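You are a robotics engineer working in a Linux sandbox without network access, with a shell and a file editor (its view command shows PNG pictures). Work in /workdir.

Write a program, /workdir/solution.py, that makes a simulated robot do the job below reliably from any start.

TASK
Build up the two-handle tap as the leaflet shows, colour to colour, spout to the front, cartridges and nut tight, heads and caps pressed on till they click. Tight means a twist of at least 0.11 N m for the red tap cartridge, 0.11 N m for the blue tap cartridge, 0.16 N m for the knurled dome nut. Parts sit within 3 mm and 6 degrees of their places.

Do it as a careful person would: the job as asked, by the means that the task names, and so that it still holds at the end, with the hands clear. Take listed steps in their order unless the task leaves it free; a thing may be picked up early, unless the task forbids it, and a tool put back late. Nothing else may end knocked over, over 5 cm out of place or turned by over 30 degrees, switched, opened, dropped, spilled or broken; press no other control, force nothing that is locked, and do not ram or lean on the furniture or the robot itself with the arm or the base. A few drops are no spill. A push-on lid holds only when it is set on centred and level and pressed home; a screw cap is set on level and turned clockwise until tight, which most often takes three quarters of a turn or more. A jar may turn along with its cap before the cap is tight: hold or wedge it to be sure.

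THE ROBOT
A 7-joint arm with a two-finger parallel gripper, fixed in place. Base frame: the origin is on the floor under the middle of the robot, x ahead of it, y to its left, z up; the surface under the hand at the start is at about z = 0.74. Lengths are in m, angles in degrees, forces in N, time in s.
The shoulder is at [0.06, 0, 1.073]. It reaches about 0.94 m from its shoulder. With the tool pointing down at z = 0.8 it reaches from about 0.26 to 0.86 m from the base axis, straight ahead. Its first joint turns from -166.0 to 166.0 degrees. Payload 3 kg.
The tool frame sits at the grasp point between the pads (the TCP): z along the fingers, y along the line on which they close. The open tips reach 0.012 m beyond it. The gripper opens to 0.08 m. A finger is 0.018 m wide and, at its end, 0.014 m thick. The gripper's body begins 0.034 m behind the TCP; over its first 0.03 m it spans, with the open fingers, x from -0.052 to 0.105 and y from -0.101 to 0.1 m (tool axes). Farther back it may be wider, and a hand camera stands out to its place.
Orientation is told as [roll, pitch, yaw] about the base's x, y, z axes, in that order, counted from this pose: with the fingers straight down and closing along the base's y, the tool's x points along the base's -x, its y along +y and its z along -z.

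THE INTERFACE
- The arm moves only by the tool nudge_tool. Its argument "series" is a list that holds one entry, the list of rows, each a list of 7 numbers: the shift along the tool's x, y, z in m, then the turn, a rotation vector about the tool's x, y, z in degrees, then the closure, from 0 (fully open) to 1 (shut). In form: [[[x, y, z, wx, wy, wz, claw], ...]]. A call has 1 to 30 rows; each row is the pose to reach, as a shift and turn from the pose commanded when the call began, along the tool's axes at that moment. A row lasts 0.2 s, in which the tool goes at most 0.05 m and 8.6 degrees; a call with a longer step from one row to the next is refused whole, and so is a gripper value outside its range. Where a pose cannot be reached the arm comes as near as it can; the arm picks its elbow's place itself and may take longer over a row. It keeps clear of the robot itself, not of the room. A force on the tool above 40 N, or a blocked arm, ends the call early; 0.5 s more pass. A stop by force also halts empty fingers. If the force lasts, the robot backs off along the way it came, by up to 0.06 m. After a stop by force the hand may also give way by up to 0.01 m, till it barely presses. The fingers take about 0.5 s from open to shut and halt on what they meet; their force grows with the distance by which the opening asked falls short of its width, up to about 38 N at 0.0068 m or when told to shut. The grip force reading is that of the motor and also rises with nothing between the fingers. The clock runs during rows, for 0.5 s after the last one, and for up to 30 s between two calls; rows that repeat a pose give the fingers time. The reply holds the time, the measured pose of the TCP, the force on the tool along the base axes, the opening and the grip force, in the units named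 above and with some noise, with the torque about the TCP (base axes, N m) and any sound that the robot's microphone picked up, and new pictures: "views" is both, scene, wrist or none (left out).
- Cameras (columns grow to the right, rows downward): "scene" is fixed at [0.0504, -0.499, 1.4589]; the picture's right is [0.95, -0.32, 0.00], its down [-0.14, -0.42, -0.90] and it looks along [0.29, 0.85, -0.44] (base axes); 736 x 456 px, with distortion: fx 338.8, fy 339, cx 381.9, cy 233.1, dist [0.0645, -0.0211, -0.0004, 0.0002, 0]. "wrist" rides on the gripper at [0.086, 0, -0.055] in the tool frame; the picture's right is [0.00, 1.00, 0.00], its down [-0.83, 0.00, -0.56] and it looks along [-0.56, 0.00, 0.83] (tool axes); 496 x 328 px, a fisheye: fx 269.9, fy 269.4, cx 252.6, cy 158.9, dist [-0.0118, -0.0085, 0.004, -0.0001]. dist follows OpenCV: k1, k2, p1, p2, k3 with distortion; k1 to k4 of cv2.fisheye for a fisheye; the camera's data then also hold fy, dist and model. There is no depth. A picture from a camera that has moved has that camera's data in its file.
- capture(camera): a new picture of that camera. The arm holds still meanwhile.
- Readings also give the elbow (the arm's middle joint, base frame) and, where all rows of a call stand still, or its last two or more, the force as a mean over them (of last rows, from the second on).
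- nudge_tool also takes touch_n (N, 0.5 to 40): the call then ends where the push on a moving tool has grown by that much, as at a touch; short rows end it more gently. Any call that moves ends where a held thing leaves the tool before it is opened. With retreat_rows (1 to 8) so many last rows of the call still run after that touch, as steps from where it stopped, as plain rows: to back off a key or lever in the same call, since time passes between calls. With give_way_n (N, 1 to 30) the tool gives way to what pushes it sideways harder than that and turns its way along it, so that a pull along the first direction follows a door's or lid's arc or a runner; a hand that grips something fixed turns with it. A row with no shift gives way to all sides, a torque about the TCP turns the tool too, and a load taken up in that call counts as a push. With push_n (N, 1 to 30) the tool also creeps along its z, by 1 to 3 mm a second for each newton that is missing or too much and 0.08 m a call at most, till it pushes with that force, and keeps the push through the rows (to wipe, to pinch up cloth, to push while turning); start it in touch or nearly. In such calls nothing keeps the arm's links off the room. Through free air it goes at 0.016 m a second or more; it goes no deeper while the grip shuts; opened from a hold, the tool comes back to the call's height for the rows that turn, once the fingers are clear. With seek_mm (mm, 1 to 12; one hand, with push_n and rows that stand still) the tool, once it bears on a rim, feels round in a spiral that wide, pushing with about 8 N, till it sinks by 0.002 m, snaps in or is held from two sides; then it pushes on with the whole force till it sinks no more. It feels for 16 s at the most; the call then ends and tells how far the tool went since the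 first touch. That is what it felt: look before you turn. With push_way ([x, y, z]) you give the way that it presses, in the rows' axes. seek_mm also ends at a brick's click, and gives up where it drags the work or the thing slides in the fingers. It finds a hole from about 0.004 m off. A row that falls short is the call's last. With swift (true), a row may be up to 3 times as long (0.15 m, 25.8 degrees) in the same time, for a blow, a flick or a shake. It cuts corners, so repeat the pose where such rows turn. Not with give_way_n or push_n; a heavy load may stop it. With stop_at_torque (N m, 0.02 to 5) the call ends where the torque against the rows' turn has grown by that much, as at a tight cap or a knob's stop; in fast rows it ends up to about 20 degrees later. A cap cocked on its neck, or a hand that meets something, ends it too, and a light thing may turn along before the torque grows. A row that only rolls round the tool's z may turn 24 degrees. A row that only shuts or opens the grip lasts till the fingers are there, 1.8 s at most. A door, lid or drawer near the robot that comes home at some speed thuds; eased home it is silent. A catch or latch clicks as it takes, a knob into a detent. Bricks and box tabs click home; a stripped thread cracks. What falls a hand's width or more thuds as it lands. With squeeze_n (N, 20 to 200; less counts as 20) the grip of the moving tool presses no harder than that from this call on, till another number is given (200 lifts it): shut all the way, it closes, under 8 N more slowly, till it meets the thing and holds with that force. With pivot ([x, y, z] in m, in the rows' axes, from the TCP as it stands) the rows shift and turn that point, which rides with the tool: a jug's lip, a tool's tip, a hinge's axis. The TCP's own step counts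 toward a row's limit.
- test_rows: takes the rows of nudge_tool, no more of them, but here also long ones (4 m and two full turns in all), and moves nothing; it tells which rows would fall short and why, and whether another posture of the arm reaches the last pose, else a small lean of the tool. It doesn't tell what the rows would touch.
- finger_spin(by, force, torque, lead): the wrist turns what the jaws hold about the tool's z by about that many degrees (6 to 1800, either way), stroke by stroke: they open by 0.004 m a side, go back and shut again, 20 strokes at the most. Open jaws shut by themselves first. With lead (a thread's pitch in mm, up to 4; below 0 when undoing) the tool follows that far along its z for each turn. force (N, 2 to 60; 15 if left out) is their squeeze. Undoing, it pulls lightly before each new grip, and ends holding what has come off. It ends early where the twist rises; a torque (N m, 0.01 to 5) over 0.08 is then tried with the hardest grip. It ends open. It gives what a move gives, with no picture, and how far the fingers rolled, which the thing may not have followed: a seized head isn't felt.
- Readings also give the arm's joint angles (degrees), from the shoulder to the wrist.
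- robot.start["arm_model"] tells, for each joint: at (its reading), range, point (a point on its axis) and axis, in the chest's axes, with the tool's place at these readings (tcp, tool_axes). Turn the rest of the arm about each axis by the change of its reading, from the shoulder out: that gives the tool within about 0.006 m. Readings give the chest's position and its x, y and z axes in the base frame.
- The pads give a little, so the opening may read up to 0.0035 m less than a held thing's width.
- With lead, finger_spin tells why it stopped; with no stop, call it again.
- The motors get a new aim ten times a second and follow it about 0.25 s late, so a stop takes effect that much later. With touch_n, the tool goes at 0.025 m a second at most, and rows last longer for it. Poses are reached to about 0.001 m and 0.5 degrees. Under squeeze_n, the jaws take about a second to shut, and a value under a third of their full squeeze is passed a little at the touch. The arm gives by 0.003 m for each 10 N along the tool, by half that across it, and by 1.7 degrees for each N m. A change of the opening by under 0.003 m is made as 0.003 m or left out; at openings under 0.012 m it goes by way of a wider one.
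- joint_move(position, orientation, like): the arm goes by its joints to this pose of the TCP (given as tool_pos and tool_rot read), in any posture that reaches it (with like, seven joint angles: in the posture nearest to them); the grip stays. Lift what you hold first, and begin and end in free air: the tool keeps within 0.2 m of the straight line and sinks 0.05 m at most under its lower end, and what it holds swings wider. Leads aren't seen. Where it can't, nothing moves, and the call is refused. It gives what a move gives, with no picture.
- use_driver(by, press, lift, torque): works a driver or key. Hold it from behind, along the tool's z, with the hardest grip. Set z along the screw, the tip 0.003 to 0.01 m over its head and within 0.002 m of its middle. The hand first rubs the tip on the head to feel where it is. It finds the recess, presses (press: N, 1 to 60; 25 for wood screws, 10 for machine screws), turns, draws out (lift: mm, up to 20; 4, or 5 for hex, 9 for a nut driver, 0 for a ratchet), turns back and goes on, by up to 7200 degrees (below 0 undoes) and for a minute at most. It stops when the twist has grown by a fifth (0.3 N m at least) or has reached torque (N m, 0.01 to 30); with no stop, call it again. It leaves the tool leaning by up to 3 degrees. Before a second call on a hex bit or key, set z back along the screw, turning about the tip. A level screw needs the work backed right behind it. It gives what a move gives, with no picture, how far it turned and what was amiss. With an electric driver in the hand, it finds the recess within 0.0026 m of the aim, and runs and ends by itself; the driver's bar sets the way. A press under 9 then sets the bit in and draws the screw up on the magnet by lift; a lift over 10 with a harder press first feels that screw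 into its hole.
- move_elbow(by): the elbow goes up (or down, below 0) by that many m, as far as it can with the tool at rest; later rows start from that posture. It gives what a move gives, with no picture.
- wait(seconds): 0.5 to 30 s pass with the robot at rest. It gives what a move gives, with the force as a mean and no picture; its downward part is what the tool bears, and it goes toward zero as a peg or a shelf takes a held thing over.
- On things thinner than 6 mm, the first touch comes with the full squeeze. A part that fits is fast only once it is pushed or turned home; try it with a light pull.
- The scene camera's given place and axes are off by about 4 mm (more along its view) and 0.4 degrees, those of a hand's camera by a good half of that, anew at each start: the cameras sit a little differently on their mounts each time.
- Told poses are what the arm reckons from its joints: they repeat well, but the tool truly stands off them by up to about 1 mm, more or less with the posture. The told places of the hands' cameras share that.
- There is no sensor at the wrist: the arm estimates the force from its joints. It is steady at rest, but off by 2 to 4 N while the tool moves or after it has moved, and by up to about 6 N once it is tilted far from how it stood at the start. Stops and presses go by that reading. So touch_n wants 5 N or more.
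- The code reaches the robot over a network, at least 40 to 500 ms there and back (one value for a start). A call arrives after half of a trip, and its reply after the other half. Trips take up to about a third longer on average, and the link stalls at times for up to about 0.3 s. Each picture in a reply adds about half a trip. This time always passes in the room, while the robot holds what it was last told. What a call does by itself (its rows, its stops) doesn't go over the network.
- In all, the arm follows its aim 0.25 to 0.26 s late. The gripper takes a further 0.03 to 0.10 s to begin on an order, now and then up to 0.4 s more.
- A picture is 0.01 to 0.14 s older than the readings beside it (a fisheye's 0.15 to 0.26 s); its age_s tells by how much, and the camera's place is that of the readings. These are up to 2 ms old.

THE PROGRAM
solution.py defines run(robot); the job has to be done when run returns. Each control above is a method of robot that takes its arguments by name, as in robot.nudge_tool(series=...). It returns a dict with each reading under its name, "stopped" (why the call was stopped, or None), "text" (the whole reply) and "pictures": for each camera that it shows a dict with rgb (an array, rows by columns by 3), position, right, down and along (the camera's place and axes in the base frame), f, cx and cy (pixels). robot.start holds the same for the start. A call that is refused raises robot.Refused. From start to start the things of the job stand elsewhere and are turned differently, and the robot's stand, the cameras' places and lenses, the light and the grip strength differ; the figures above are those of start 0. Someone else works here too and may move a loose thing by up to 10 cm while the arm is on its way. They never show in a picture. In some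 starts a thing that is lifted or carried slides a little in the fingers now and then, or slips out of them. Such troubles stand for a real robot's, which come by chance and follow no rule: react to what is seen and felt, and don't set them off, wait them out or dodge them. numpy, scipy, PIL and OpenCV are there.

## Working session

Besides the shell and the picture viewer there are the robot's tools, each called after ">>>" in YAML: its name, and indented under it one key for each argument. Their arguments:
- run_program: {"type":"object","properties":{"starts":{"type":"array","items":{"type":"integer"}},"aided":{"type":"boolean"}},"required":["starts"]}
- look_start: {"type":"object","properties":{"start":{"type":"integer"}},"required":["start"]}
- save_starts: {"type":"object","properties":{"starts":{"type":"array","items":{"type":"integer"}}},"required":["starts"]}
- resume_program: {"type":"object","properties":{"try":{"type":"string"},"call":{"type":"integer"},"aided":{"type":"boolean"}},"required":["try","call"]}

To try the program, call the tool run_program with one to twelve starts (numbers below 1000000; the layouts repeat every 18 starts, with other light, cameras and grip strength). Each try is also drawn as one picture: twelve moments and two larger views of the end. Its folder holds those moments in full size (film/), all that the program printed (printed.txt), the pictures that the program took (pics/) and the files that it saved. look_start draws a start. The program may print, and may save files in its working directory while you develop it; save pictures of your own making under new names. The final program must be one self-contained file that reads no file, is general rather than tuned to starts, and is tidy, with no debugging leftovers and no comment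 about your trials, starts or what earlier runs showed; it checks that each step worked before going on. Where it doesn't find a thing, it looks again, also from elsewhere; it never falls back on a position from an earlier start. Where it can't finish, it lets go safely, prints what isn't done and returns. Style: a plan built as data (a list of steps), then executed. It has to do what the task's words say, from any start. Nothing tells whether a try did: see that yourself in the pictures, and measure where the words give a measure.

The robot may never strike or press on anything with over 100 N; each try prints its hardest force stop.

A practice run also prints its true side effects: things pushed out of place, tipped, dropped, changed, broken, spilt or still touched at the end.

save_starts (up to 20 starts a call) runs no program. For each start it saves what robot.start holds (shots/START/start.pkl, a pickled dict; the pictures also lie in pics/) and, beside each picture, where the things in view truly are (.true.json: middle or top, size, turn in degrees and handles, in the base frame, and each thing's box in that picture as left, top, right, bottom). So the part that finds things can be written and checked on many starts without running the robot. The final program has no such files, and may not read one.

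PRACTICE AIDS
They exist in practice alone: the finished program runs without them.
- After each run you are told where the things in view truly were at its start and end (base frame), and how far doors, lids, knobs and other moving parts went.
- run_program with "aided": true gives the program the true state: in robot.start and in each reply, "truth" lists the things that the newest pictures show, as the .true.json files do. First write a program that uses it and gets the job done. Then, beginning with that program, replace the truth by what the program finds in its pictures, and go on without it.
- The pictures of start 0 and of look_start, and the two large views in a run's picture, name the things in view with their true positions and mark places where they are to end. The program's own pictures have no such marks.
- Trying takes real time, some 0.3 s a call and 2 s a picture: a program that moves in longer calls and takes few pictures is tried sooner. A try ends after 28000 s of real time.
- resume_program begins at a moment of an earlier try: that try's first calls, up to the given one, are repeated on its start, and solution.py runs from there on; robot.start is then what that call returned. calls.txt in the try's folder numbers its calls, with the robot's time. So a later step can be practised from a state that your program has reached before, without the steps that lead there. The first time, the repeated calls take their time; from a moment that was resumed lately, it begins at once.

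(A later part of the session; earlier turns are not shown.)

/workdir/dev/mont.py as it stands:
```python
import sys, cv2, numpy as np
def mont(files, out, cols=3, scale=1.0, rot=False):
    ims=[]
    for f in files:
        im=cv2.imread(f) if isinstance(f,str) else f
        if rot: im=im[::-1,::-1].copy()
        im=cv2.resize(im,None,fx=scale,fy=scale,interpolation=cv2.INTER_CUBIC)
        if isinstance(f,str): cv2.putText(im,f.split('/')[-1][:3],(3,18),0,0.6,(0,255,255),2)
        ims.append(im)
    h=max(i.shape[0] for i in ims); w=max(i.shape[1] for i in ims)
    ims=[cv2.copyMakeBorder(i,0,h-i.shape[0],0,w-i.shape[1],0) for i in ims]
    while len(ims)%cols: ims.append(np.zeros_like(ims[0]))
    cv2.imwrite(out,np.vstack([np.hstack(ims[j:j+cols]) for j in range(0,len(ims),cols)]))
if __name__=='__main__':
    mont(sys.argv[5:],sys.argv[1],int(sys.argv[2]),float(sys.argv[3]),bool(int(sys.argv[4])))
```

```bash
cd /workdir; cat src/80_plan*; ls dev; cat dev/hook.py dev/rec.py dev/mk.sh dev/res.sh dev/state.py dev/tr.sh
```

```text
# ---------------------------------------------------------------- building the tap

class Step(namedtuple("Step", "action kind u entry let_go seat twist turns", defaults=[0] * 6)):
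    """u is the place along the tap. Heights are those of the part's foot over the table, in mm:
    where it first meets its guide, where the fingers leave it, and where it ends."""

    def pose(self, tap, height, swivel=0):
        return tap @ Pose([self.u * MM, 0, height * MM], turn(Z, swivel - 90))

    def goals(self, tap):
        return [Goal(0, self.pose(tap, self.let_go, swivel)) for swivel in range(0, 360, 10 if self.kind.round else 360)]


def stands(thing):
    return thing.kind.round and thing.pose.axis[2] > 0.99


class Builder(Worker):
    """The actions that the steps of the plan name."""

    EASY = 5.5

    def __init__(self, robot):
        super().__init__(robot)
        self.fitted = {}

    def resting_places(self, thing, step, obstacles):
        """Goals on the table for a thing; each also costs what it takes to fit the thing from there."""
        kind, seats, goals = thing.kind, step.goals(self.scene.tap), []
        attitudes = [turn(Y, 11.5) if kind is SPOUT else np.eye(3)] + [thing.pose.R] * int(thing.pose.axis[2] < 0.7)
        for attitude in attitudes:
            known = {}
            for goal in spots(self.scene, thing, attitude, obstacles, 3 if attitude[2, 2] > 0.7 else 5):
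                moved = Thing(kind, goal.pose)
                key = tuple(goal.pose.p.round(3)) if stands(moved) else len(known)
                if key not in known:
                    known[key] = min(ease(moved, seats, obstacles), 30)
                goals.append((Goal(goal.cost + known[key], goal.pose), known[key]))
        return goals

    def stage(self, thing, step, views, cost, also=()):
        """Moves a thing to a place from which it is clearly easier to fit than at this cost, if there is one."""
        places = self.resting_places(thing, step, self.scene.obstacles([thing], also))
        goals = [goal for goal, then in places if then < cost - 1]
        way = self.choose([thing], goals, rough=True)
        if way.grip:
            self.take(thing, way.grip, views)
            self.put_down(way.goal.pose)
        elif cost == np.inf:
            self.shove(thing, goals)
        return way.grip or cost == np.inf

    def fetch(self, step):
        """Takes the step's part in a grip that can fit it; returns the pose to bring it to."""
        scene = self.scene
        if not scene.loose(step.kind):
            self.survey()
        for _ in range(5):
            things = scene.loose(step.kind)
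            self.must(things, f"no {step.kind.name} is in sight")
            things = [thing for thing in things if stands(thing)] or things[:1]
            views = [] if stands(things[0]) else self.inspect(things[0])
            way = self.choose(things, step.goals(scene.tap))
            if way.cost < self.EASY or not self.stage(way.thing, step, views, way.cost):
                self.take(way.thing, way.grip, views)
                return way.goal.pose
        raise Trouble(f"the {step.kind.name} can't be brought to a good place")

    def insert(self, step, force=10):
        """Brings the step's part over its place and lowers it, feeling for the way where it meets a rim."""
        arm, tool = self.arm, self.fetch(step) @ self.hold.inverse()
        lead = (step.entry - step.let_go) * MM
        self.goto(tool.raised(lead + 0.016))
        if arm.move(tool.raised(lead + 4 * MM), touch_n=TOUCH):
            arm.settle(tool.raised(lead + 4 * MM))
        guided = False
        for spiral in (4, 7, 10, 0):
            arm.move(Pose([*arm.aim.p[:2], tool.p[2] - 2 * MM], tool.R), step=3 * MM, touch_n=TOUCH - 2)
            self.must(arm.width > 0.008, f"the {step.kind.name} slipped out")
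            if arm.tool.p[2] < tool.p[2] + min(lead - 3 * MM, 6 * MM if guided else 2.5 * MM):
                return
            self.must(spiral, f"the {step.kind.name} does not go onto its place")
            arm.push(force, seek_mm=spiral)
            guided = "two sides" in arm.text or "snap" in arm.text
            if guided and lead < 6 * MM:
                return

    def mount(self, step, force=10):
        """The step's part, which is put on its place unless it is there already."""
        if step not in self.fitted:
            self.insert(step, force)
            thing = self.fitted[step] = self.load
            self.arm.move(self.arm.aim.raised(0.3 * MM))
            self.let_go()
            thing.pose, thing.loose = step.pose(self.scene.tap, step.seat), False
        return self.fitted[step]

    def confirm(self, thing):
        """Checks in a picture that the thing sits where it should."""
        self.rise()
        changes = np.diag([MM, MM, 2 * MM, 0.01, 0.01, 0.05])[:3 if thing.kind.round else 6]
        pose, fits = refine(thing.kind, thing.pose, [self.arm.look()], changes)

    def stance(self, thing, height, opening, arcs=(0,)):
        """A pose of the hand on the axis of a thing on the tap, and the arc that it can turn clockwise from there."""
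        obstacles, point = self.scene.obstacles([thing]), thing.pose.at(height * Z)
        out, options = heading(point - SHOULDER), []
        for arc, pitch, middle in itertools.product(arcs, range(0, -25, -4), range(-30, 91, 15)):
            tools = [Pose(point, hand(out + middle + arc / 2 - yaw, pitch)) for yaw in range(0, arc + 1, 10)]
            options.append((max(strain(tool.p, tool.R) for tool in tools) - arc / 100 + 2 * (pitch < 0), arc, tools))
        for cost, arc, tools in sorted(options, key=lambda option: option[0]):
            if cost < np.inf and all(obstacles.hand_gap(tool, opening) > 0 for tool in tools) and self.arm.can(*tools[::3]):
                return tools[0], arc
        raise Trouble(f"the {thing.kind.name} can't be reached on the tap")

    def press_top(self, thing, force=TOUCH):
        """Presses on the thing with the shut fingertips and makes sure that it is down on its seat."""
        arm, top = self.arm, thing.kind.ends[1, 2]
        tool, _ = self.stance(thing, top + 0.012, 0.0)
        tool = tool.shifted(-0.012 * (tool.axis + Z))
        self.goto(tool.raised(0.014), 0.0)
        arm.move(tool.raised(-0.004 - 0.3 * MM * force), step=1.5 * MM, touch_n=force)
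        proud = arm.tool.p[2] - tool.p[2]
        print("  proud", thing.kind.name, round(proud / MM, 1), arm.force, arm.snaps)
        self.must(arm.move(tool.raised(0.02), step=0.01), "the hand could not rise")
        self.must(abs(proud) < 3 * MM, f"the {thing.kind.name} is not on its seat")

    def lay(self, step):
        self.confirm(self.mount(step))

    def click_on(self, step):
        self.press_top(self.mount(step, 25), 27)

    def screw_on(self, step):
        """Turns the part, stroke by stroke, until it has borne well over its twist three times."""
        arm, thing, handle = self.arm, self.mount(step), HANDLES[step.kind][0]
        opening, travel = handle.width + 8 * MM, (step.let_go - step.seat) * MM
        tool, arc = self.stance(thing, handle.points[0, 2] + 13 * MM, opening, (120, 60))
        angles = np.linspace(0, arc, 1 + int(np.ceil(arc / (20 if tool.axis[2] < -0.9999 else 7.5))))
        self.goto(tool.raised(travel), opening)
        arm.settle(tool.raised(travel))
        turned, stops = 0, []
        while sum(stops[-4:]) < 3:
            self.must(turned < 360 * step.turns + 900, f"the {step.kind.name} does not get tight")
            stroke = [tool.raised(travel * ramp(turned + angle, 360 * step.turns, 0)).turned(turn(Z, -angle)) for angle in angles]
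            arm.opening = 0
            stops.append(not arm.follow(stroke, squeeze_n=26, stop_at_torque=step.twist + 0.17))
            self.must(abs(arm.width - handle.width) < 4 * MM, f"the {step.kind.name} is not between the fingers")
            angle = yaw_of(tool.p, tool.R)[0] - yaw_of(arm.tool.p, arm.tool.R)[0]
            turned += angle
            arm.opening = opening
            self.must(arm.follow([arm.aim, *stroke[:1 + int(angle / angles[1] - 0.01)][::-1]]), "the hand could not turn back")
            arm.trust(0.4)
        print("  strokes", "".join(".x"[s] for s in stops), round(turned), arc, round(angle_between(tool.axis, -Z)))
        self.press_top(thing)

    def square_spout(self, step):
        """Swivels the spout to the front by pinching its tube at the place where it belongs."""
        arm, tap = self.arm, self.scene.tap
        point = step.pose(tap, step.seat).at(np.array([142, 0, 71]) * MM)
        tool = min((Pose(point, hand(heading(tap.R[:, 1]) + yaw)) for yaw in (0, 180)), key=lambda t: strain(t.p, t.R))
        self.goto(tool, OPEN)
        arm.settle(tool)
        arm.grip(0, squeeze_n=20)
        self.must(abs(arm.width - 0.016) < 4 * MM, "the spout is not between the fingers")
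        self.let_go()

    def clear_front(self, step):
        """Moves the loose parts that the mounted spout would hang over."""
        scene = self.scene
        spout = Thing(SPOUT, step.pose(scene.tap, step.seat))
        for later in (s for s in PLAN[PLAN.index(step):] if s.kind is not SPOUT):
            for thing in scene.loose(later.kind):
                seats, others = later.goals(scene.tap), [thing, *scene.loose(SPOUT)]
                cost = min(ease(thing, seats, scene.obstacles(others, [spout])), 30)
                if cost > ease(thing, seats, scene.obstacles(others)) + 1.2:
                    self.stage(thing, later, [], cost, [spout])

    def free_hand(self):
        """Puts down what the hand still holds and rises."""
        thing, scene = self.load, self.scene
        if thing and self.arm.width > 0.008:
            self.rise()
            obstacles = scene.obstacles([thing])
            goals = spots(scene, thing, thing.pose.R, obstacles)
            for goal in sorted(goals, key=lambda goal: goal.cost + strain(*vars(goal.pose @ self.hold.inverse()).values())):
                tool = goal.pose @ self.hold.inverse()
                if access(tool, self.arm.width + 8 * MM, obstacles, np.zeros((0, 3))) < np.inf:
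                    self.put_down(goal.pose)
                    break
        else:
            self.load = None
            self.let_go()
        self.rise()

    def carry_out(self, step):
        """Does a step; after a mishap it frees the hand, looks at everything again and starts the step anew."""
        for tries_left in (3, 2, 1, 0):
            try:
                return getattr(self, step.action)(step)
            except Trouble as trouble:
                if not tries_left:
                    raise
                print(f"Trying again, as {trouble}.")
                self.free_hand()
                self.survey()


RED, BLUE = -90, 90
PLAN = [
    Step("lay", BASE_RING, RED, 59, 44, 44),
    Step("lay", BASE_RING, BLUE, 59, 44, 44),
    Step("screw_on", CARTRIDGE["blue"], BLUE, 59, 51, 46, 0.11, 3),
    Step("screw_on", CARTRIDGE["red"], RED, 59, 51, 46, 0.11, 3),
    Step("lay", SHROUD, RED, 60, 52, 52),
    Step("lay", SHROUD, BLUE, 60, 52, 52),
    Step("lay", GLIDE_RING, 0, 94, 66, 44),
    Step("clear_front", SPOUT, 0, seat=49),
    Step("lay", SPOUT, 0, 94, 49, 49),
    Step("lay", GLIDE_RING, 0, 94, 89, 89),
    Step("screw_on", NUT, 0, 107, 105, 94.5, 0.16, 6),
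    Step("square_spout", SPOUT, 0, seat=49),
    Step("click_on", HEAD["red"], RED, 100, 97, 86),
    Step("click_on", HEAD["blue"], BLUE, 100, 97, 86),
    Step("click_on", CAP["red"], RED, 114, 111, 107.6),
    Step("click_on", CAP["blue"], BLUE, 114, 111, 107.6),
]


def run(robot):
    builder = Builder(robot)
    builder.find_tap()
    builder.survey()
    for step in PLAN:
        builder.carry_out(step)
    builder.rise()
_res.py
_state.py
a.png
b.png
ba0.py
base0.py
corr.npy
corr0.npy
corr6.npy
corr8.npy
dv.py
e1.py
e1h.py
e2.py
e3.py
e4.py
e5.py
e6.py
findtap0.py
findtap1.py
g1.py
g2.py
g3.py
g4.py
grid.py
hook.py
m.png
m0.png
m2.png
m9.png
mk.sh
mkdata.py
mont.py
n1.py
n2.py
n3.py
n4.py
o1.txt
o2.txt
p1.py
p2.py
p3.py
p4.py
p5.py
p6.py
p7.py
q1.py
rec.py
res.sh
s1.py
scene_a.png
scene_b.png
scene_c.png
state.py
t1.py
t2.py
t3.py
t4.py
tap8.pkl
tomo.py
tr.sh
v1.py
vis0.py
vol.png
wrist_a.png
wrist_b.png
x0.py
DUMP=[]
TNAME={'shroud':'valve shroud','dome nut':'knurled dome nut','spout':'swivel spout','leaflet':'tap leaflet'}
for h in ('red','blue'): TNAME.update({f'{h} head':f'{h} tap head',f'{h} cap':f'{h} index cap',f'{h} cartridge':f'{h} tap cartridge'})
np.set_printoptions(precision=2,suppress=True,linewidth=200)
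import time as _time,pickle as _pickle
_T0=_time.time()
def _pk(p): return (p.p,p.R)
def _state(w):
    sc=w.scene
    return dict(tap=_pk(sc.tap),mount=_pk(w.arm.camera.mount),tint=w.arm.camera.table_tint,corners=getattr(sc,'corners',None),sides=sc.sides,walls=sc.walls,clutter=sc.clutter,
        things=[(t.kind.name,t.pose.p,t.pose.R,t.loose) for t in sc.leaflet+sc.things],load=(sc.leaflet+sc.things).index(w.load) if w.load else None,hold=_pk(w.hold) if w.hold else None,opening=w.arm.opening,fitted={PLAN.index(s):(sc.leaflet+sc.things).index(t) for s,t in getattr(w,'fitted',{}).items()})
def _short(a):
    if isinstance(a,Thing): return a.kind.name
    if isinstance(a,Step): return f'{getattr(a.kind,"name","")}@{a.u}'
    if isinstance(a,Grip): return f'grip(c{a.cost:.1f} w{a.handle.width*1e3:.0f} lean{angle_between(a.tool.axis,-Z):.0f} roll{np.degrees(np.arcsin(a.tool.R[2,1])):.0f})'
    return ''
def _wrap(cls,name):
    f=getattr(cls,name,None)
    if f is None: return
    def g(self,*a,**k):
        r=self.arm.robot
        r.note(f'>> {name}',*map(_short,a),f'[{_time.time()-_T0:.0f}s]')
        if self.scene: DUMP.append((name,r._n,len(r._pics),[_short(x) for x in a],_state(self)))
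        out=f(self,*a,**k)
        if self.scene: DUMP.append(('/'+name,r._n,len(r._pics),[_short(x) for x in a],_state(self)))
        return out
    setattr(cls,name,g)
for _n in 'find_tap survey inspect take let_go put_down insert lay screw_on click_on screw stage shove clear_front free_hand square_spout press_top confirm'.split(): _wrap(Builder,_n)
_refine=refine
def refine(kind,pose,views,*a,**k):
    p,f=_refine(kind,pose,views,*a,**k)
    if k or a: print(f'  refine {kind.name} n{len(views)} fit {f:.2f} d{(p.at(kind.middle)-pose.at(kind.middle))*1e3} turn {np.degrees(np.linalg.norm(rotation_vector(p.R@pose.R.T))):.1f}',file=_NOTE[0]._f,flush=True)
    return p,f
_NOTE=[None,None]; _init=Worker.__init__
def _newinit(self,robot):
    _NOTE[:]=robot,self; _init(self,robot)
Worker.__init__=_newinit
def _truth(w,*names):
    tr=w.arm.robot._last.get('truth') or []
    tr=tr["things"] if isinstance(tr,dict) else tr
    for t in tr:
        if any(n in t["name"] for n in names): print("  TRUE",t["name"],w.scene.tap.local(np.array(t["centre"]))*1e3,"foot",round((t["foot_top_z"][0]-0.74)*1e3,1),"yaw",t["yaw"],"tilt",t["tilt"])


class Recorder:
    SKIP=('time','tool_pos','tool_rot','wrist_force','wrist_torque','gripper_width','gripper_force','joint angles','elbow','chest position','chest axes',"joints allow a turn about the tool's z of",'truth')
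    def __init__(self,robot):
        self._r=robot; self.start=robot.start; self.Refused=robot.Refused; self._n=0; self._f=open('trace.txt','w'); self._pics=[]; self._held=None; self._last=robot.start
    def note(self,*a):
        print('#',*a,file=self._f,flush=True)
    def __getattr__(self,name):
        def call(**kw):
            try: r=getattr(self._r,name)(**kw)
            except Exception as e:
                print(name,'REFUSED',e,file=self._f,flush=True); raise
            self._n+=1
            a={k:(f'{len(v[0])}rows claw{v[0][-1][6]:.2f}' if k=='series' else v) for k,v in kw.items()}
            extra=' | '.join(l for l in r.get('text','').split('\n') if l.split(':')[0] not in self.SKIP)[:400]; extra=__import__('re').sub(r'stops so far[^|]*\|? ?','',extra)
            s=''
            if 'tool_pos' in r:
                self._last=r
                s=f"t{r['time']} p{r['tool_pos']} r{r['tool_rot']} F{r['wrist_force']} Tz{r['wrist_torque'][2]} w{r['gripper_width']} j{[round(j) for j in r['joint angles']]}"
            if r.get('pictures'):
                self._pics.append((self._n,{**{k:v for k,v in self._last.items() if k!='pictures'},**r})); extra=f'pic {len(self._pics)-1}'
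            print(self._n,name,*(f'{k}={v}' for k,v in a.items()),s,extra,file=self._f,flush=True)
            self.watch(r)
            return r
        return call
    def watch(self,r):
        w=_NOTE[1]
        if not (w and getattr(w,'load',None) and r.get('truth') and 'tool_pos' in r): self._held=None; return
        roll,pitch,yaw=r['tool_rot']; tool=Pose(r['tool_pos'],hand(yaw,pitch,roll)); name=TNAME.get(w.load.kind.name,w.load.kind.name)
        tr=r['truth']; tr=tr['things'] if isinstance(tr,dict) else tr
        c=[t for t in tr if t['name']==name]
        if not c: return
        want=(tool@w.hold).at(w.load.kind.middle); t=min(c,key=lambda t:np.linalg.norm(t['centre']-want))
        d=tool.R.T@(t['centre']-want)*1e3; tilt=t['tilt']-angle_between((tool@w.hold).axis,Z)
        if self._held is None: self.note('HELD',name,d,round(tilt))
        elif np.linalg.norm(d-self._held[0])>2 or abs(tilt-self._held[1])>2.5: print('  SLID',name,'call',self._n,d,round(tilt),'w',r['gripper_width'])
        else: return
        self._held=(d,tilt)
_run=run
def run(robot):
    import pickle,builtins
    rec=Recorder(robot); global print
    def print(*a,**k):
        if 'file' not in k: builtins.print('#',*a,file=rec._f,flush=True)
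        builtins.print(*a,**k)
    try: _run(rec)
    finally: pickle.dump(dict(start=robot.start,pics=rec._pics,dump=globals().get('DUMP')),open('rec.pkl','wb'))
#!/bin/bash
# usage: mk.sh upto extra files...
cd /workdir; up=$1; shift
: > solution.py
for f in src/*.py; do b=$(basename $f); if [[ ! "${b:0:2}" > "$up" ]]; then cat $f >> solution.py; fi; done
for f in "$@"; do echo >> solution.py; cat $f >> solution.py; done
python -c "import ast;ast.parse(open('solution.py').read())" && wc -l solution.py
#!/bin/bash
# usage: res.sh run call firststep laststep
cd /workdir; python dev/state.py $1 $2
cat > dev/_res.py <<F
def run(robot):
    b=restore(Builder(robot))
    for step in PLAN[$3:$4]:
        b.carry_out(step)
F
dev/mk.sh 99 dev/hook.py dev/_state.py dev/_res.py dev/rec.py
# usage: state.py run call  -> writes dev/_state.py with restore(builder)
import sys,pickle,base64,zlib
run,call=sys.argv[1],int(sys.argv[2])
D=pickle.load(open(f'/workdir/runs/{run}/rec.pkl','rb'))['dump']
e=[d for d in D if d[1]<=call][-1]; print('state from',e[0],e[1],e[3])
open('/workdir/dev/_state.py','w').write('''
def restore(w):
    import pickle,base64,zlib
    d=pickle.loads(zlib.decompress(base64.b64decode(%r)))
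    sc=w.scene=Scene(Pose(*d['tap'])); w.arm.camera=Camera(Pose(*d['mount']),d['tint'])
    for k in ('corners','sides','walls','clutter'): setattr(sc,k,d[k])
    K={k.name:k for k in KINDS+[LEAFLET]}; th=[]
    for n,p,R,loose in d['things']:
        th.append(Thing(K[n],Pose(p,R))); th[-1].loose=loose
    sc.leaflet=[t for t in th if t.kind is LEAFLET]; sc.things=[t for t in th if t.kind is not LEAFLET]
    w.load=th[d['load']] if d['load'] is not None else None; w.hold=Pose(*d['hold']) if d['hold'] else None; w.arm.opening=d['opening']; w.surveys=1; w.fitted={PLAN[i]:th[k] for i,k in d.get('fitted',{}).items()}
    return w
def truth(w,*names):
    r=w.arm.robot.capture(camera="wrist")
    tr=r["truth"]; tr=tr["things"] if isinstance(tr,dict) else tr
    for t in tr:
        if any(n in t["name"] for n in names): print("  TRUE",t["name"],w.scene.tap.local(np.array(t["centre"]))*1e3,"foot",round((t["foot_top_z"][0]-0.74)*1e3,1),"yaw",t["yaw"],"tilt",t["tilt"])
def say(w,name):
    a=w.arm; foot=((a.tool@w.hold).p if w.load else a.tool.p)
    print(name,'at',w.scene.tap.local(foot)*1e3,'F',a.force,'T',a.torque,'w',a.width,'|',(a.stopped or '')[:150],'snaps',a.snaps)
'''%base64.b64encode(zlib.compress(pickle.dumps(e[4]))).decode())
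#!/bin/bash
# usage: tr.sh run from-pattern lines
cd /workdir; sed -n "/$2/,\$p" runs/$1/trace.txt | grep -v "test_rows.*every row\|capture\| wait " | sed 's/nudge_tool series=//; s/ j\[.*\]//; s/; the commanded pose.*//; s/the force on the tool changed by as much as was asked/touch/' | cut -c1-220 | head -${3:-40}
```

```bash
cd /workdir; ls runs | tail -12; for s in 8 4 16; do echo == $s; cat runs/030_start$s/printed.txt | cut -c1-200 | head -50; done; ls runs/030_start16
```

```text
023_start9
024_start9
025_start9
026_start9
027_start9
028_start9
029_start9
030_start16
030_start4
030_start8
031_start8
032_start8
== 8
Trying again, as the blue cartridge does not get tight.
  strokes ..xxx 335 120 0
  proud blue cartridge 1.3 [ 1.4 -0.8  1.3] 0
  strokes ........xx.x 1211 120 0
  proud red cartridge 1.2 [0.8 0.  0.9] 0
Trying again, as the hand could not rise (stopped in row 2: the held thing left the tool; the commanded pose is now the measured one).
Trying again, as no shroud is in sight.
Trying again, as no shroud is in sight.
Traceback (most recent call last):
  File "solution.py", line 1793, in run
    try: _run(rec)
         ~~~~^^^^^
  File "solution.py", line 1701, in run
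    builder.carry_out(step)
    ~~~~~~~~~~~~~~~~~^^^^^^
  File "solution.py", line 1666, in carry_out
    return getattr(self, step.action)(step)
           ~~~~~~~~~~~~~~~~~~~~~~~~~~^^^^^^
  File "solution.py", line 1727, in g
    out=f(self,*a,**k)
  File "solution.py", line 1595, in lay
    self.confirm(self.mount(step))
                 ~~~~~~~~~~^^^^^^
  File "solution.py", line 1557, in mount
    self.insert(step, force)
    ~~~~~~~~~~~^^^^^^^^^^^^^
  File "solution.py", line 1727, in g
    out=f(self,*a,**k)
  File "solution.py", line 1537, in insert
    arm, tool = self.arm, self.fetch(step) @ self.hold.inverse()
                          ~~~~~~~~~~^^^^^^
  File "solution.py", line 1526, in fetch
    self.must(things, f"no {step.kind.name} is in sight")
    ~~~~~~~~~^^^^^^^^^^^^^^^^^^^^^^^^^^^^^^^^^^^^^^^^^^^^
  File "solution.py", line 1296, in must
    raise Trouble(f"{what} ({self.arm.stopped})" if self.arm.stopped else what)
<run_path>.Trouble: no shroud is in sight
== 4
Trying again, as the fingers missed the base ring.
Trying again, as the blue cartridge does not get tight.
Trying again, as the blue cartridge can't be reached on the tap.
Trying again, as the blue cartridge can't be reached on the tap.
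Traceback (most recent call last):
  File "solution.py", line 1793, in run
    try: _run(rec)
         ~~~~^^^^^
  File "solution.py", line 1701, in run
    builder.carry_out(step)
    ~~~~~~~~~~~~~~~~~^^^^^^
  File "solution.py", line 1666, in carry_out
    return getattr(self, step.action)(step)
           ~~~~~~~~~~~~~~~~~~~~~~~~~~^^^^^^
  File "solution.py", line 1727, in g
    out=f(self,*a,**k)
  File "solution.py", line 1604, in screw_on
    tool, arc = self.stance(thing, handle.points[0, 2] + 13 * MM, opening, (120, 60))
                ~~~~~~~~~~~^^^^^^^^^^^^^^^^^^^^^^^^^^^^^^^^^^^^^^^^^^^^^^^^^^^^^^^^^^
  File "solution.py", line 1580, in stance
    raise Trouble(f"the {thing.kind.name} can't be reached on the tap")
<run_path>.Trouble: the blue cartridge can't be reached on the tap
== 16
Trying again, as the blue cartridge does not get tight.
Trying again, as the blue cartridge does not get tight.
  strokes .xx.x 419 120 0
  proud blue cartridge 1.3 [0.8 0.5 0.1] 0
  strokes ...x.........xxx 1642 120 0
  proud red cartridge 1.1 [-0.1 -0.5  1.4] 0
  SLID knurled dome nut call 580 [-1.06  0.47 -0.26] -1 w 0.0351
  strokes ..................x...x.xx 2719 120 0
  proud dome nut 1.4 [ 0.1 -1.   0.6] 0
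Trying again, as the fingers missed the red head (stopped in row 1: the force on the tool passed its limit at 40 N (the readings are from after the stop); the commanded pose is now the measured one).
  proud red head 0.6 [-2.5 -0.2  3.6] 1
  proud blue head 0.7 [0.2 0.6 5.2] 2
  proud red cap 1.2 [-0.3 -0.3  4.2] 3
  proud blue cap 1.3 [-0.6  1.2  6.3] 4
calls.txt
film
film.png
pics
printed.txt
rec.pkl
solution.py
trace.txt
```

```bash
cd /workdir; cat dev/dv.py; grep -n "stop_at_torque" runs/030_start16/trace.txt | sed 's/nudge_tool series=//; s/ j\[.*\]//' | cut -c1-230 | head -40
```

```text
import pickle,glob,sys,time,json,os
sys.path.insert(0,'/workdir/dev')
from mont import mont
def load_src(upto='99'):
    g=sys._getframe(1).f_globals
    for f in sorted(glob.glob('/workdir/src/*.py')):
        if os.path.basename(f)[:2]<=upto: exec(compile(open(f).read(),f,'exec'),g)
    exec(HELP,g)
HELP='''
def rot_of(rpy): return Rotation.from_euler('xyz', rpy, degrees=True).as_matrix() @ np.diag([-1.0,1,-1])
def mkview(r,cam=None): return View(r['pictures']['wrist'],cam or Camera(),Pose(r['tool_pos'],rot_of(r['tool_rot'])),r['gripper_width'])
def overlay(view,items,half=None,size=420,gain=1.5,centre=None):
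    px=[view.project(p.at(s.edges(view,p)[0])) for s,p in items]
    allp=np.concatenate(px) if px else np.array([centre])
    c=(allp.min(0)+allp.max(0))/2 if centre is None else np.array(centre); half=half or (allp.max(0)-allp.min(0)).max()*0.6+6
    k=size/(2*half); M=np.array([[k,0,size/2-k*c[0]],[0,k,size/2-k*c[1]]])
    im=cv2.warpAffine(np.clip(view.rgb[:,:,::-1]*gain,0,255).astype(np.uint8),M,(size,size),flags=cv2.INTER_CUBIC)
    for q,col in zip(px,itertools.cycle([(0,255,0),(255,0,255),(0,255,255)])):
        for p in q@M[:,:2].T+M[:,2]: cv2.circle(im,(int(p[0]*16),int(p[1]*16)),16,col,-1,cv2.LINE_AA,4)
    return im
'''
HELP+='''
def getdata(st):
    d=pickle.load(open(f'/workdir/data/{st}.pkl','rb')); m=Camera(Pose(*d['mount']),d.get('tint',(-0.1,0.04)))
    return Pose(*d['tap']),[mkview(r,m) for r in d['replies']],d['truth']
def ortho(tap,V,z=0.01,step=0.002,u=(-0.55,0.52),v=(-0.32,0.3)):
    U,W=np.meshgrid(np.arange(*u,step),np.arange(v[1],v[0],-step)); P=tap.at(np.stack([U,W,z+0*U],-1))
    acc=0;ws=0
    for view in V:
        px=view.project(P); d=view.pose.p-P; w=(d[...,2]/np.linalg.norm(d,axis=-1))**24*(sample(view.layer('free'),px)>0.99)+1e-12
        acc=acc+w[...,None]*sample(view.rgb.astype(np.float32),px); ws=ws+w
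    return np.clip(acc/ws[...,None]*1.2,0,255).astype(np.uint8)[...,::-1].copy()
'''
HELP+='''
def getscene(st):
    tap,V,T=getdata(st); d=pickle.load(open(f'/workdir/data/scene{st}.pkl','rb'))
    sc=Scene.__new__(Scene); sc.tap=tap
    for k in ('corners','sides','walls','clutter'): setattr(sc,k,d[k])
    K={k.name:k for k in KINDS+[LEAFLET]}; th=[Thing(K[n],Pose(p,R)) for n,p,R in d['things']]
    sc.leaflet=[t for t in th if t.kind is LEAFLET]; sc.things=[t for t in th if t.kind is not LEAFLET]
    return sc,V,T
TNAME={'shroud':'valve shroud','dome nut':'knurled dome nut','spout':'swivel spout','leaflet':'tap leaflet'}
for h in ('red','blue'): TNAME.update({f'{h} head':f'{h} tap head',f'{h} cap':f'{h} index cap',f'{h} cartridge':f'{h} tap cartridge'})
np.set_printoptions(precision=2,suppress=True,linewidth=200)
'''
HELP+='''
class FakeRobot:
    class Refused(Exception): pass
    def __init__(s,start): s.start=start
    def test_rows(s,**k): return {'text':'ok'}
def loadrun(run):
    return pickle.load(open(f'/workdir/runs/{run}/rec.pkl','rb'))
def worker_at(rec,k):
    e=rec['dump'][k]; d=e[4]
    w=Builder(FakeRobot(rec['pics'][e[2]-1][1] if e[2] else rec['start']))
    sc=w.scene=Scene(Pose(*d['tap'])); w.arm.camera=Camera(Pose(*d['mount']),d['tint'])
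    for k in ('corners','sides','walls','clutter'): setattr(sc,k,d[k])
    K={k.name:k for k in KINDS+[LEAFLET]}; th=[]
    for n,p,R,loose in d['things']:
        th.append(Thing(K[n],Pose(p,R))); th[-1].loose=loose
    sc.leaflet=[t for t in th if t.kind is LEAFLET]; sc.things=[t for t in th if t.kind is not LEAFLET]
    w.load=th[d['load']] if d['load'] is not None else None; w.hold=Pose(*d['hold']) if d['hold'] else None; w.arm.opening=d['opening']
    return w
'''
163:134 7rows claw1.00 squeeze_n=26 stop_at_torque=0.28 t205.9 p[0.5248, -0.3407, 0.8213] r[0.1, 0.1, -66.2] F[0.3, 0.5, -0.6] Tz0.03 w0.021 
165:136 7rows claw1.00 squeeze_n=26 stop_at_torque=0.28 t210.6 p[0.5247, -0.3406, 0.8215] r[0.0, -0.1, -66.8] F[1.2, 0.7, 2.9] Tz0.01 w0.021 
167:138 7rows claw1.00 squeeze_n=26 stop_at_torque=0.28 t215.5 p[0.5247, -0.3408, 0.821] r[0.1, 0.0, -66.9] F[0.5, 0.7, 1.4] Tz-0.04 w0.021 
169:140 7rows claw1.00 squeeze_n=26 stop_at_torque=0.28 t220.3 p[0.5247, -0.341, 0.8205] r[0.1, 0.1, -67.1] F[0.8, 0.1, 2.3] Tz0.0 w0.021 
171:142 7rows claw1.00 squeeze_n=26 stop_at_torque=0.28 t225.6 p[0.5245, -0.3402, 0.8199] r[0.1, 0.0, -67.1] F[0.0, 0.7, 3.6] Tz-0.03 w0.021 
173:144 7rows claw1.00 squeeze_n=26 stop_at_torque=0.28 t231.7 p[0.5248, -0.3408, 0.8192] r[0.1, 0.3, -67.0] F[-0.5, 0.2, 2.0] Tz-0.01 w0.021 
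175:146 7rows claw1.00 squeeze_n=26 stop_at_torque=0.28 t236.5 p[0.5244, -0.3403, 0.8187] r[0.1, 0.0, -67.1] F[0.3, -0.2, 2.1] Tz-0.08 w0.021 
177:148 7rows claw1.00 squeeze_n=26 stop_at_torque=0.28 t241.5 p[0.5244, -0.3401, 0.8178] r[0.1, 0.0, -66.8] F[0.7, 0.7, -0.3] Tz0.03 w0.021 
179:150 7rows claw1.00 squeeze_n=26 stop_at_torque=0.28 t246.4 p[0.5248, -0.341, 0.8173] r[0.3, -0.1, -67.0] F[0.6, -1.8, 2.1] Tz-0.06 w0.0207 
181:152 7rows claw1.00 squeeze_n=26 stop_at_torque=0.28 t251.4 p[0.5246, -0.3405, 0.8167] r[0.0, 0.0, -66.9] F[1.6, -0.9, -1.0] Tz0.01 w0.021 
183:154 7rows claw1.00 squeeze_n=26 stop_at_torque=0.28 t256.5 p[0.5247, -0.3404, 0.8169] r[0.1, -0.1, 18.3] F[0.1, 1.5, 1.3] Tz0.27 w0.0192 stopped in row 4: the torque grew by the amount asked; the commanded pose is now the meas
185:156 7rows claw1.00 squeeze_n=26 stop_at_torque=0.28 t260.2 p[0.5246, -0.3405, 0.8167] r[0.1, -0.3, -66.9] F[0.5, -1.0, -1.4] Tz-0.16 w0.0213 
187:158 7rows claw1.00 squeeze_n=26 stop_at_torque=0.28 t265.1 p[0.5247, -0.3407, 0.8166] r[0.1, -0.2, -66.9] F[1.6, -0.9, 0.4] Tz-0.03 w0.0213 
189:160 7rows claw1.00 squeeze_n=26 stop_at_torque=0.28 t269.9 p[0.5245, -0.3404, 0.8165] r[0.1, -0.2, -66.9] F[-0.6, -1.5, -1.7] Tz-0.07 w0.0213 
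191:162 7rows claw1.00 squeeze_n=26 stop_at_torque=0.28 t274.8 p[0.5246, -0.3405, 0.8163] r[0.1, 0.0, -66.8] F[1.2, 0.0, -0.5] Tz0.11 w0.0213 
193:164 7rows claw1.00 squeeze_n=26 stop_at_torque=0.28 t279.7 p[0.5246, -0.3406, 0.8166] r[0.0, -0.1, -66.7] F[-0.8, -0.4, -0.7] Tz-0.24 w0.0213 
195:166 7rows claw1.00 squeeze_n=26 stop_at_torque=0.28 t284.6 p[0.5246, -0.3405, 0.8165] r[0.0, -0.1, -66.6] F[1.2, -0.8, 0.2] Tz-0.07 w0.021 
197:168 7rows claw1.00 squeeze_n=26 stop_at_torque=0.28 t289.7 p[0.5244, -0.3401, 0.8166] r[0.0, 0.0, -66.6] F[1.1, -0.3, -0.5] Tz0.05 w0.0213 
257:223 7rows claw1.00 squeeze_n=26 stop_at_torque=0.28 t362.8 p[0.5248, -0.3403, 0.8222] r[0.0, -0.1, -66.2] F[0.2, 0.8, 2.5] Tz0.12 w0.0207 
259:225 7rows claw1.00 squeeze_n=26 stop_at_torque=0.28 t367.2 p[0.5247, -0.34, 0.8218] r[0.1, -0.1, -66.4] F[0.9, -1.5, 1.6] Tz-0.07 w0.0207 
261:227 7rows claw1.00 squeeze_n=26 stop_at_torque=0.28 t372.4 p[0.5249, -0.3405, 0.8218] r[0.2, 0.0, -66.5] F[-1.4, 1.0, 4.4] Tz0.04 w0.0207 
263:229 7rows claw1.00 squeeze_n=26 stop_at_torque=0.28 t377.9 p[0.5245, -0.3401, 0.8201] r[0.1, 0.2, -66.8] F[0.5, 1.8, -0.6] Tz0.02 w0.021 
265:231 7rows claw1.00 squeeze_n=26 stop_at_torque=0.28 t382.8 p[0.5246, -0.3403, 0.8198] r[0.1, -0.2, -66.8] F[0.4, -0.2, 0.4] Tz-0.01 w0.021 
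267:233 7rows claw1.00 squeeze_n=26 stop_at_torque=0.28 t387.6 p[0.5246, -0.3405, 0.8193] r[0.0, -0.1, -66.6] F[1.9, -0.9, -0.9] Tz0.05 w0.021 
269:235 7rows claw1.00 squeeze_n=26 stop_at_torque=0.28 t392.1 p[0.524, -0.3405, 0.8188] r[0.1, -0.2, 13.1] F[0.0, -0.8, -0.3] Tz0.07 w0.0198 stopped in row 5: the torque grew by the amount asked; the commanded pose is now the mea
271:237 7rows claw1.00 squeeze_n=26 stop_at_torque=0.28 t396.1 p[0.5248, -0.3409, 0.818] r[0.0, 0.2, -66.7] F[2.2, -0.9, -0.2] Tz0.02 w0.021 
273:239 7rows claw1.00 squeeze_n=26 stop_at_torque=0.28 t401.2 p[0.5246, -0.3403, 0.8175] r[0.1, 0.2, -66.6] F[0.3, 0.1, -0.7] Tz-0.08 w0.0213 
275:241 7rows claw1.00 squeeze_n=26 stop_at_torque=0.28 t405.9 p[0.5238, -0.3408, 0.8167] r[0.0, -0.4, 13.0] F[0.1, -0.2, 0.7] Tz0.11 w0.0198 stopped in row 4: the torque grew by the amount asked; the commanded pose is now the mea
277:243 7rows claw1.00 squeeze_n=26 stop_at_torque=0.28 t410.0 p[0.5247, -0.3402, 0.8173] r[0.1, -0.1, -66.2] F[0.8, 0.0, -0.9] Tz0.08 w0.0213 
279:245 7rows claw1.00 squeeze_n=26 stop_at_torque=0.28 t414.4 p[0.5234, -0.3406, 0.8169] r[0.1, -0.3, 10.9] F[-1.4, -0.1, 0.4] Tz0.08 w0.0201 stopped in row 5: the torque grew by the amount asked; the commanded pose is now the me
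281:247 7rows claw1.00 squeeze_n=26 stop_at_torque=0.28 t418.6 p[0.5251, -0.3408, 0.817] r[0.0, 0.0, -66.6] F[1.2, 0.6, 1.3] Tz-0.09 w0.0213 
283:249 7rows claw1.00 squeeze_n=26 stop_at_torque=0.28 t423.6 p[0.5246, -0.3399, 0.8171] r[0.1, 0.1, -66.4] F[0.3, 0.1, 0.4] Tz-0.02 w0.021 
285:251 7rows claw1.00 squeeze_n=26 stop_at_torque=0.28 t428.2 p[0.5248, -0.3403, 0.8167] r[0.1, -0.1, -66.4] F[0.6, -2.0, 1.4] Tz-0.01 w0.0213 
287:253 7rows claw1.00 squeeze_n=26 stop_at_torque=0.28 t432.7 p[0.5249, -0.3403, 0.8165] r[0.3, -0.1, -66.8] F[-0.9, 1.9, 1.1] Tz-0.12 w0.0213 
289:255 7rows claw1.00 squeeze_n=26 stop_at_torque=0.28 t437.3 p[0.5241, -0.3405, 0.8168] r[0.2, -0.1, 14.3] F[0.4, -1.2, 0.3] Tz0.1 w0.0195 stopped in row 4: the torque grew by the amount asked; the commanded pose is now the meas
291:257 7rows claw1.00 squeeze_n=26 stop_at_torque=0.28 t441.1 p[0.5247, -0.3405, 0.8167] r[0.1, -0.1, -66.5] F[0.3, 0.3, 0.1] Tz0.15 w0.0213 
293:259 7rows claw1.00 squeeze_n=26 stop_at_torque=0.28 t446.8 p[0.5249, -0.3407, 0.8166] r[0.2, 0.0, -66.2] F[1.2, -1.4, -0.1] Tz-0.02 w0.021 
295:261 7rows claw1.00 squeeze_n=26 stop_at_torque=0.28 t451.5 p[0.5247, -0.3403, 0.8165] r[0.1, -0.3, -66.5] F[0.5, 0.1, 0.2] Tz-0.14 w0.0213 
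358:319 7rows claw1.00 squeeze_n=26 stop_at_torque=0.28 t530.5 p[0.5246, -0.3401, 0.8217] r[0.3, 0.2, -66.2] F[0.2, -0.6, 0.4] Tz-0.02 w0.0207 
360:321 7rows claw1.00 squeeze_n=26 stop_at_torque=0.28 t534.4 p[0.5245, -0.3405, 0.8217] r[0.0, -0.2, 13.9] F[0.1, -0.3, 1.0] Tz0.02 w0.0192 stopped in row 5: the torque grew by the amount asked; the commanded pose is now the mea
```

```bash
cd /workdir; grep -h "finger_spin" runs/*/trace.txt | sed 's/ j\[.*\]//' | cut -c1-420 | head -40; grep -l finger_spin runs/*/trace.txt
```

```text
(no output)
```

```bash
cd /workdir; grep -l finger_spin runs/*/* 2>/dev/null | head; ls runs; for f in $(grep -l finger_spin runs/*/calls.txt); do echo $f; grep finger_spin $f | cut -c1-300; done
```

```text
runs/008_start9/calls.txt
runs/008_start9/solution.py
runs/010_start9/calls.txt
runs/010_start9/solution.py
runs/011_start9/calls.txt
runs/011_start9/solution.py
runs/012_start9/calls.txt
runs/012_start9/solution.py
runs/013_start9/calls.txt
runs/013_start9/solution.py
002_start8
003_start8
004_start8
005_start8
006_start8
007_start0
007_start6
007_start8
008_start9
009_start9
010_start9
011_start9
012_start9
013_start9
014_start0
014_start11
015_start1
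015_start2
015_start3
015_start4
015_start5
015_start6
015_start7
015_start8
016_start10
016_start12
016_start13
016_start14
016_start15
016_start16
016_start17
016_start9
017_start3
018_start3
019_start3
020_start9
021_start9
022_start9
023_start9
024_start9
025_start9
026_start9
027_start9
028_start9
029_start9
030_start16
030_start4
030_start8
031_start8
032_start8
runs/008_start9/calls.txt
121 184.1 s finger_spin
124 212.3 s finger_spin
127 248.6 s finger_spin
130 262.0 s finger_spin
runs/010_start9/calls.txt
77 174.1 s finger_spin
80 199.3 s finger_spin
83 212.1 s finger_spin
111 317.5 s finger_spin
114 330.2 s finger_spin
117 342.9 s finger_spin
runs/011_start9/calls.txt
77 174.1 s finger_spin
80 199.3 s finger_spin
83 212.1 s finger_spin
111 317.5 s finger_spin
114 330.2 s finger_spin
117 342.9 s finger_spin
runs/012_start9/calls.txt
77 174.1 s finger_spin
80 199.3 s finger_spin
83 212.1 s finger_spin
111 317.5 s finger_spin
114 330.2 s finger_spin
117 342.9 s finger_spin
runs/013_start9/calls.txt
77 174.1 s finger_spin
80 199.3 s finger_spin
83 212.1 s finger_spin
111 317.5 s finger_spin
114 330.2 s finger_spin
117 342.9 s finger_spin
304 631.9 s finger_spin
307 636.0 s finger_spin
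310 640.3 s finger_spin
```

```bash
cd /workdir; grep -n -B3 -A6 finger_spin runs/013_start9/solution.py | head -80; cut -c1-600 runs/013_start9/printed.txt | grep -i -A2 "spin\|roll\|twist" | head -60; cut -c1-700 runs/008_start9/printed.txt | grep -i -A2 "spin\|roll\|twist" | head -30
```

```text
582-    a.grip(a.width+extra); a.move(a.aim.raised(0.05)); snap(a,name+' placed')
583-def spin(a,g,torque):
584-    for k in range(3):
585:        a.read(a.robot.finger_spin(by=1500,force=15,lead=1.5,torque=torque)); say(a,'spin'); rel(a,g); done='twist' in a.text; print('   keys',[(k,v) for k,v in a.reply.items() if k not in ('text','truth')]); snap(a,'spun')
586-        a.claw=1-a.width/0.08
587-        if done: break
588-
589-def press(a,g,force,name):
590-    for f in force:
591-        a.follow([a.aim]*8,push_n=f); say(a,f'push {f}'); rel(a,g); a.aim=a.tool
[spin] t631.9 p[0.4046, 0.5712, 0.8682] r[0.1, 0.0, 149.7] F[-0.7, 0.4, 2.1] T[0.08, -0.17, -0.01] w0.0 g23.3 mean force: [-0.75, 0.38, 2.05] | stops so far: 2, the hardest at 51 N | fingers rolled: 0.0 | strokes: 0 | stopped: the jaws are shut, and hold nothing
   rel [-0.2 -0.5 -2.7]
   keys [('stopped', 'the jaws are shut, and hold nothing'), ('time', 631.9), ('tool_pos', [0.4046, 0.5712, 0.8682]), ('tool_rot', [0.1, 0.0, 149.7]), ('wrist_force', [-0.7, 0.4, 2.1]), ('mean force', [-0.75, 0.38, 2.05]), ('wrist_torque', [0.08, -0.17, -0.01]), ('gripper_width', 0.0), ('gripper_force', 23.3), ('joint angles', [33.3, 39.0, 29.2, 98.9, -24.1, 48.6, -76.3]), ('elbow', [0.2511, 0.1739, 1.273]), ('chest position', [0.0001, 0.0001, 1.073]), ('chest axes', [[1.0, 0.0, 0.0], [0.0, 1.0, 0.0], [0.0, 0.0, 1.0]]), ('stops so far', '2, the hardest at 51 N'), ('fingers rolled', 0.0), ('str
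     truth glide ring [0.4, 0.575, 0.832] tilt 2 yaw 70.0 [0.829, 0.835]
[spin] t636.0 p[0.4046, 0.5712, 0.8682] r[0.1, 0.0, 149.7] F[-0.7, 0.5, 2.0] T[0.07, -0.17, -0.01] w0.0 g23.4 mean force: [-0.76, 0.43, 2.05] | stops so far: 2, the hardest at 51 N | fingers rolled: 0.0 | strokes: 0 | stopped: the jaws are shut, and hold nothing
   rel [-0.2 -0.5 -2.7]
   keys [('stopped', 'the jaws are shut, and hold nothing'), ('time', 636.0), ('tool_pos', [0.4046, 0.5712, 0.8682]), ('tool_rot', [0.1, 0.0, 149.7]), ('wrist_force', [-0.7, 0.5, 2.0]), ('mean force', [-0.76, 0.43, 2.05]), ('wrist_torque', [0.07, -0.17, -0.01]), ('gripper_width', 0.0), ('gripper_force', 23.4), ('joint angles', [33.3, 39.0, 29.2, 98.9, -24.1, 48.6, -76.3]), ('elbow', [0.2511, 0.1739, 1.273]), ('chest position', [0.0001, 0.0001, 1.073]), ('chest axes', [[1.0, 0.0, 0.0], [0.0, 1.0, 0.0], [0.0, 0.0, 1.0]]), ('stops so far', '2, the hardest at 51 N'), ('fingers rolled', 0.0), ('str
     truth glide ring [0.4, 0.575, 0.832] tilt 2 yaw 70.0 [0.829, 0.835]
[spin] t640.3 p[0.4046, 0.5712, 0.8683] r[0.1, 0.0, 149.7] F[-0.7, 0.4, 2.1] T[0.08, -0.17, 0.0] w0.0 g23.1 mean force: [-0.76, 0.43, 2.07] | stops so far: 2, the hardest at 51 N | fingers rolled: 0.0 | strokes: 0 | stopped: the jaws are shut, and hold nothing
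   rel [-0.2 -0.5 -2.6]
   keys [('stopped', 'the jaws are shut, and hold nothing'), ('time', 640.3), ('tool_pos', [0.4046, 0.5712, 0.8683]), ('tool_rot', [0.1, 0.0, 149.7]), ('wrist_force', [-0.7, 0.4, 2.1]), ('mean force', [-0.76, 0.43, 2.07]), ('wrist_torque', [0.08, -0.17, 0.0]), ('gripper_width', 0.0), ('gripper_force', 23.1), ('joint angles', [33.3, 39.0, 29.2, 98.9, -24.1, 48.6, -76.3]), ('elbow', [0.2511, 0.1739, 1.273]), ('chest position', [0.0001, 0.0001, 1.073]), ('chest axes', [[1.0, 0.0, 0.0], [0.0, 1.0, 0.0], [0.0, 0.0, 1.0]]), ('stops so far', '2, the hardest at 51 N'), ('fingers rolled', 0.0), ('strok
     truth glide ring [0.4, 0.575, 0.832] tilt 2 yaw 70.0 [0.829, 0.835]
== blue tap head seen at [0.2799 0.3907 0.7391] [0.279, 0.392, 0.754]
[spin] t184.1 p[0.4905, 0.5748, 0.8201] r[-0.2, -0.1, -45.2] F[-0.6, 0.7, 0.8] T[0.05, -0.15, -0.05] w0.0296 g0.1 mean force: [-0.6, 0.96, 0.81] | stops so far: 3, the hardest at 63 N | fingers rolled: 360.0 | strokes: 3
   rel [-0.2  1.7  4.7]
     truth blue tap cartridge [0.49, 0.575, 0.816] tilt 0 yaw 45.0 [0.789, 0.844]
[spin] t212.3 p[0.4909, 0.5741, 0.8181] r[0.0, 0.1, -45.2] F[-1.1, 1.3, 2.0] T[-0.05, -0.17, 0.0] w0.0296 g0.2 mean force: [-1.07, 1.26, 2.03] | stops so far: 3, the hardest at 63 N | fingers rolled: 360.0 | strokes: 3
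   rel [0.2 1.  2.7]
     truth blue tap cartridge [0.49, 0.575, 0.815] tilt 0 yaw 45.0 [0.787, 0.842]
[spin] t248.6 p[0.4905, 0.5742, 0.8167] r[0.3, 0.3, 23.6] F[-0.9, 1.2, 1.4] T[0.06, -0.31, 0.08] w0.0296 g0.0 mean force: [-1.01, 1.24, 1.35] | stops so far: 3, the hardest at 63 N | fingers rolled: 317.0 | strokes: 4 | stopped: the twist at the wrist rose to the torque asked for
   rel [-0.2  1.1  1.3]
     truth blue tap cartridge [0.49, 0.575, 0.813] tilt 0 yaw 53.0 [0.786, 0.84]
[spin] t262.0 p[0.4903, 0.5742, 0.8166] r[0.2, 0.3, 20.1] F[-0.1, 0.5, 2.4] T[-0.04, -0.22, 0.02] w0.0296 g0.1 mean force: [-0.02, 0.49, 2.41] | stops so far: 3, the hardest at 63 N | fingers rolled: 2.0 | strokes: 2 | stopped: the twist at the wrist rose to the torque asked for
   rel [-0.4  1.1  1.2]
     truth blue tap cartridge [0.49, 0.575, 0.813] tilt 0 yaw 50.0 [0.786, 0.84]
```

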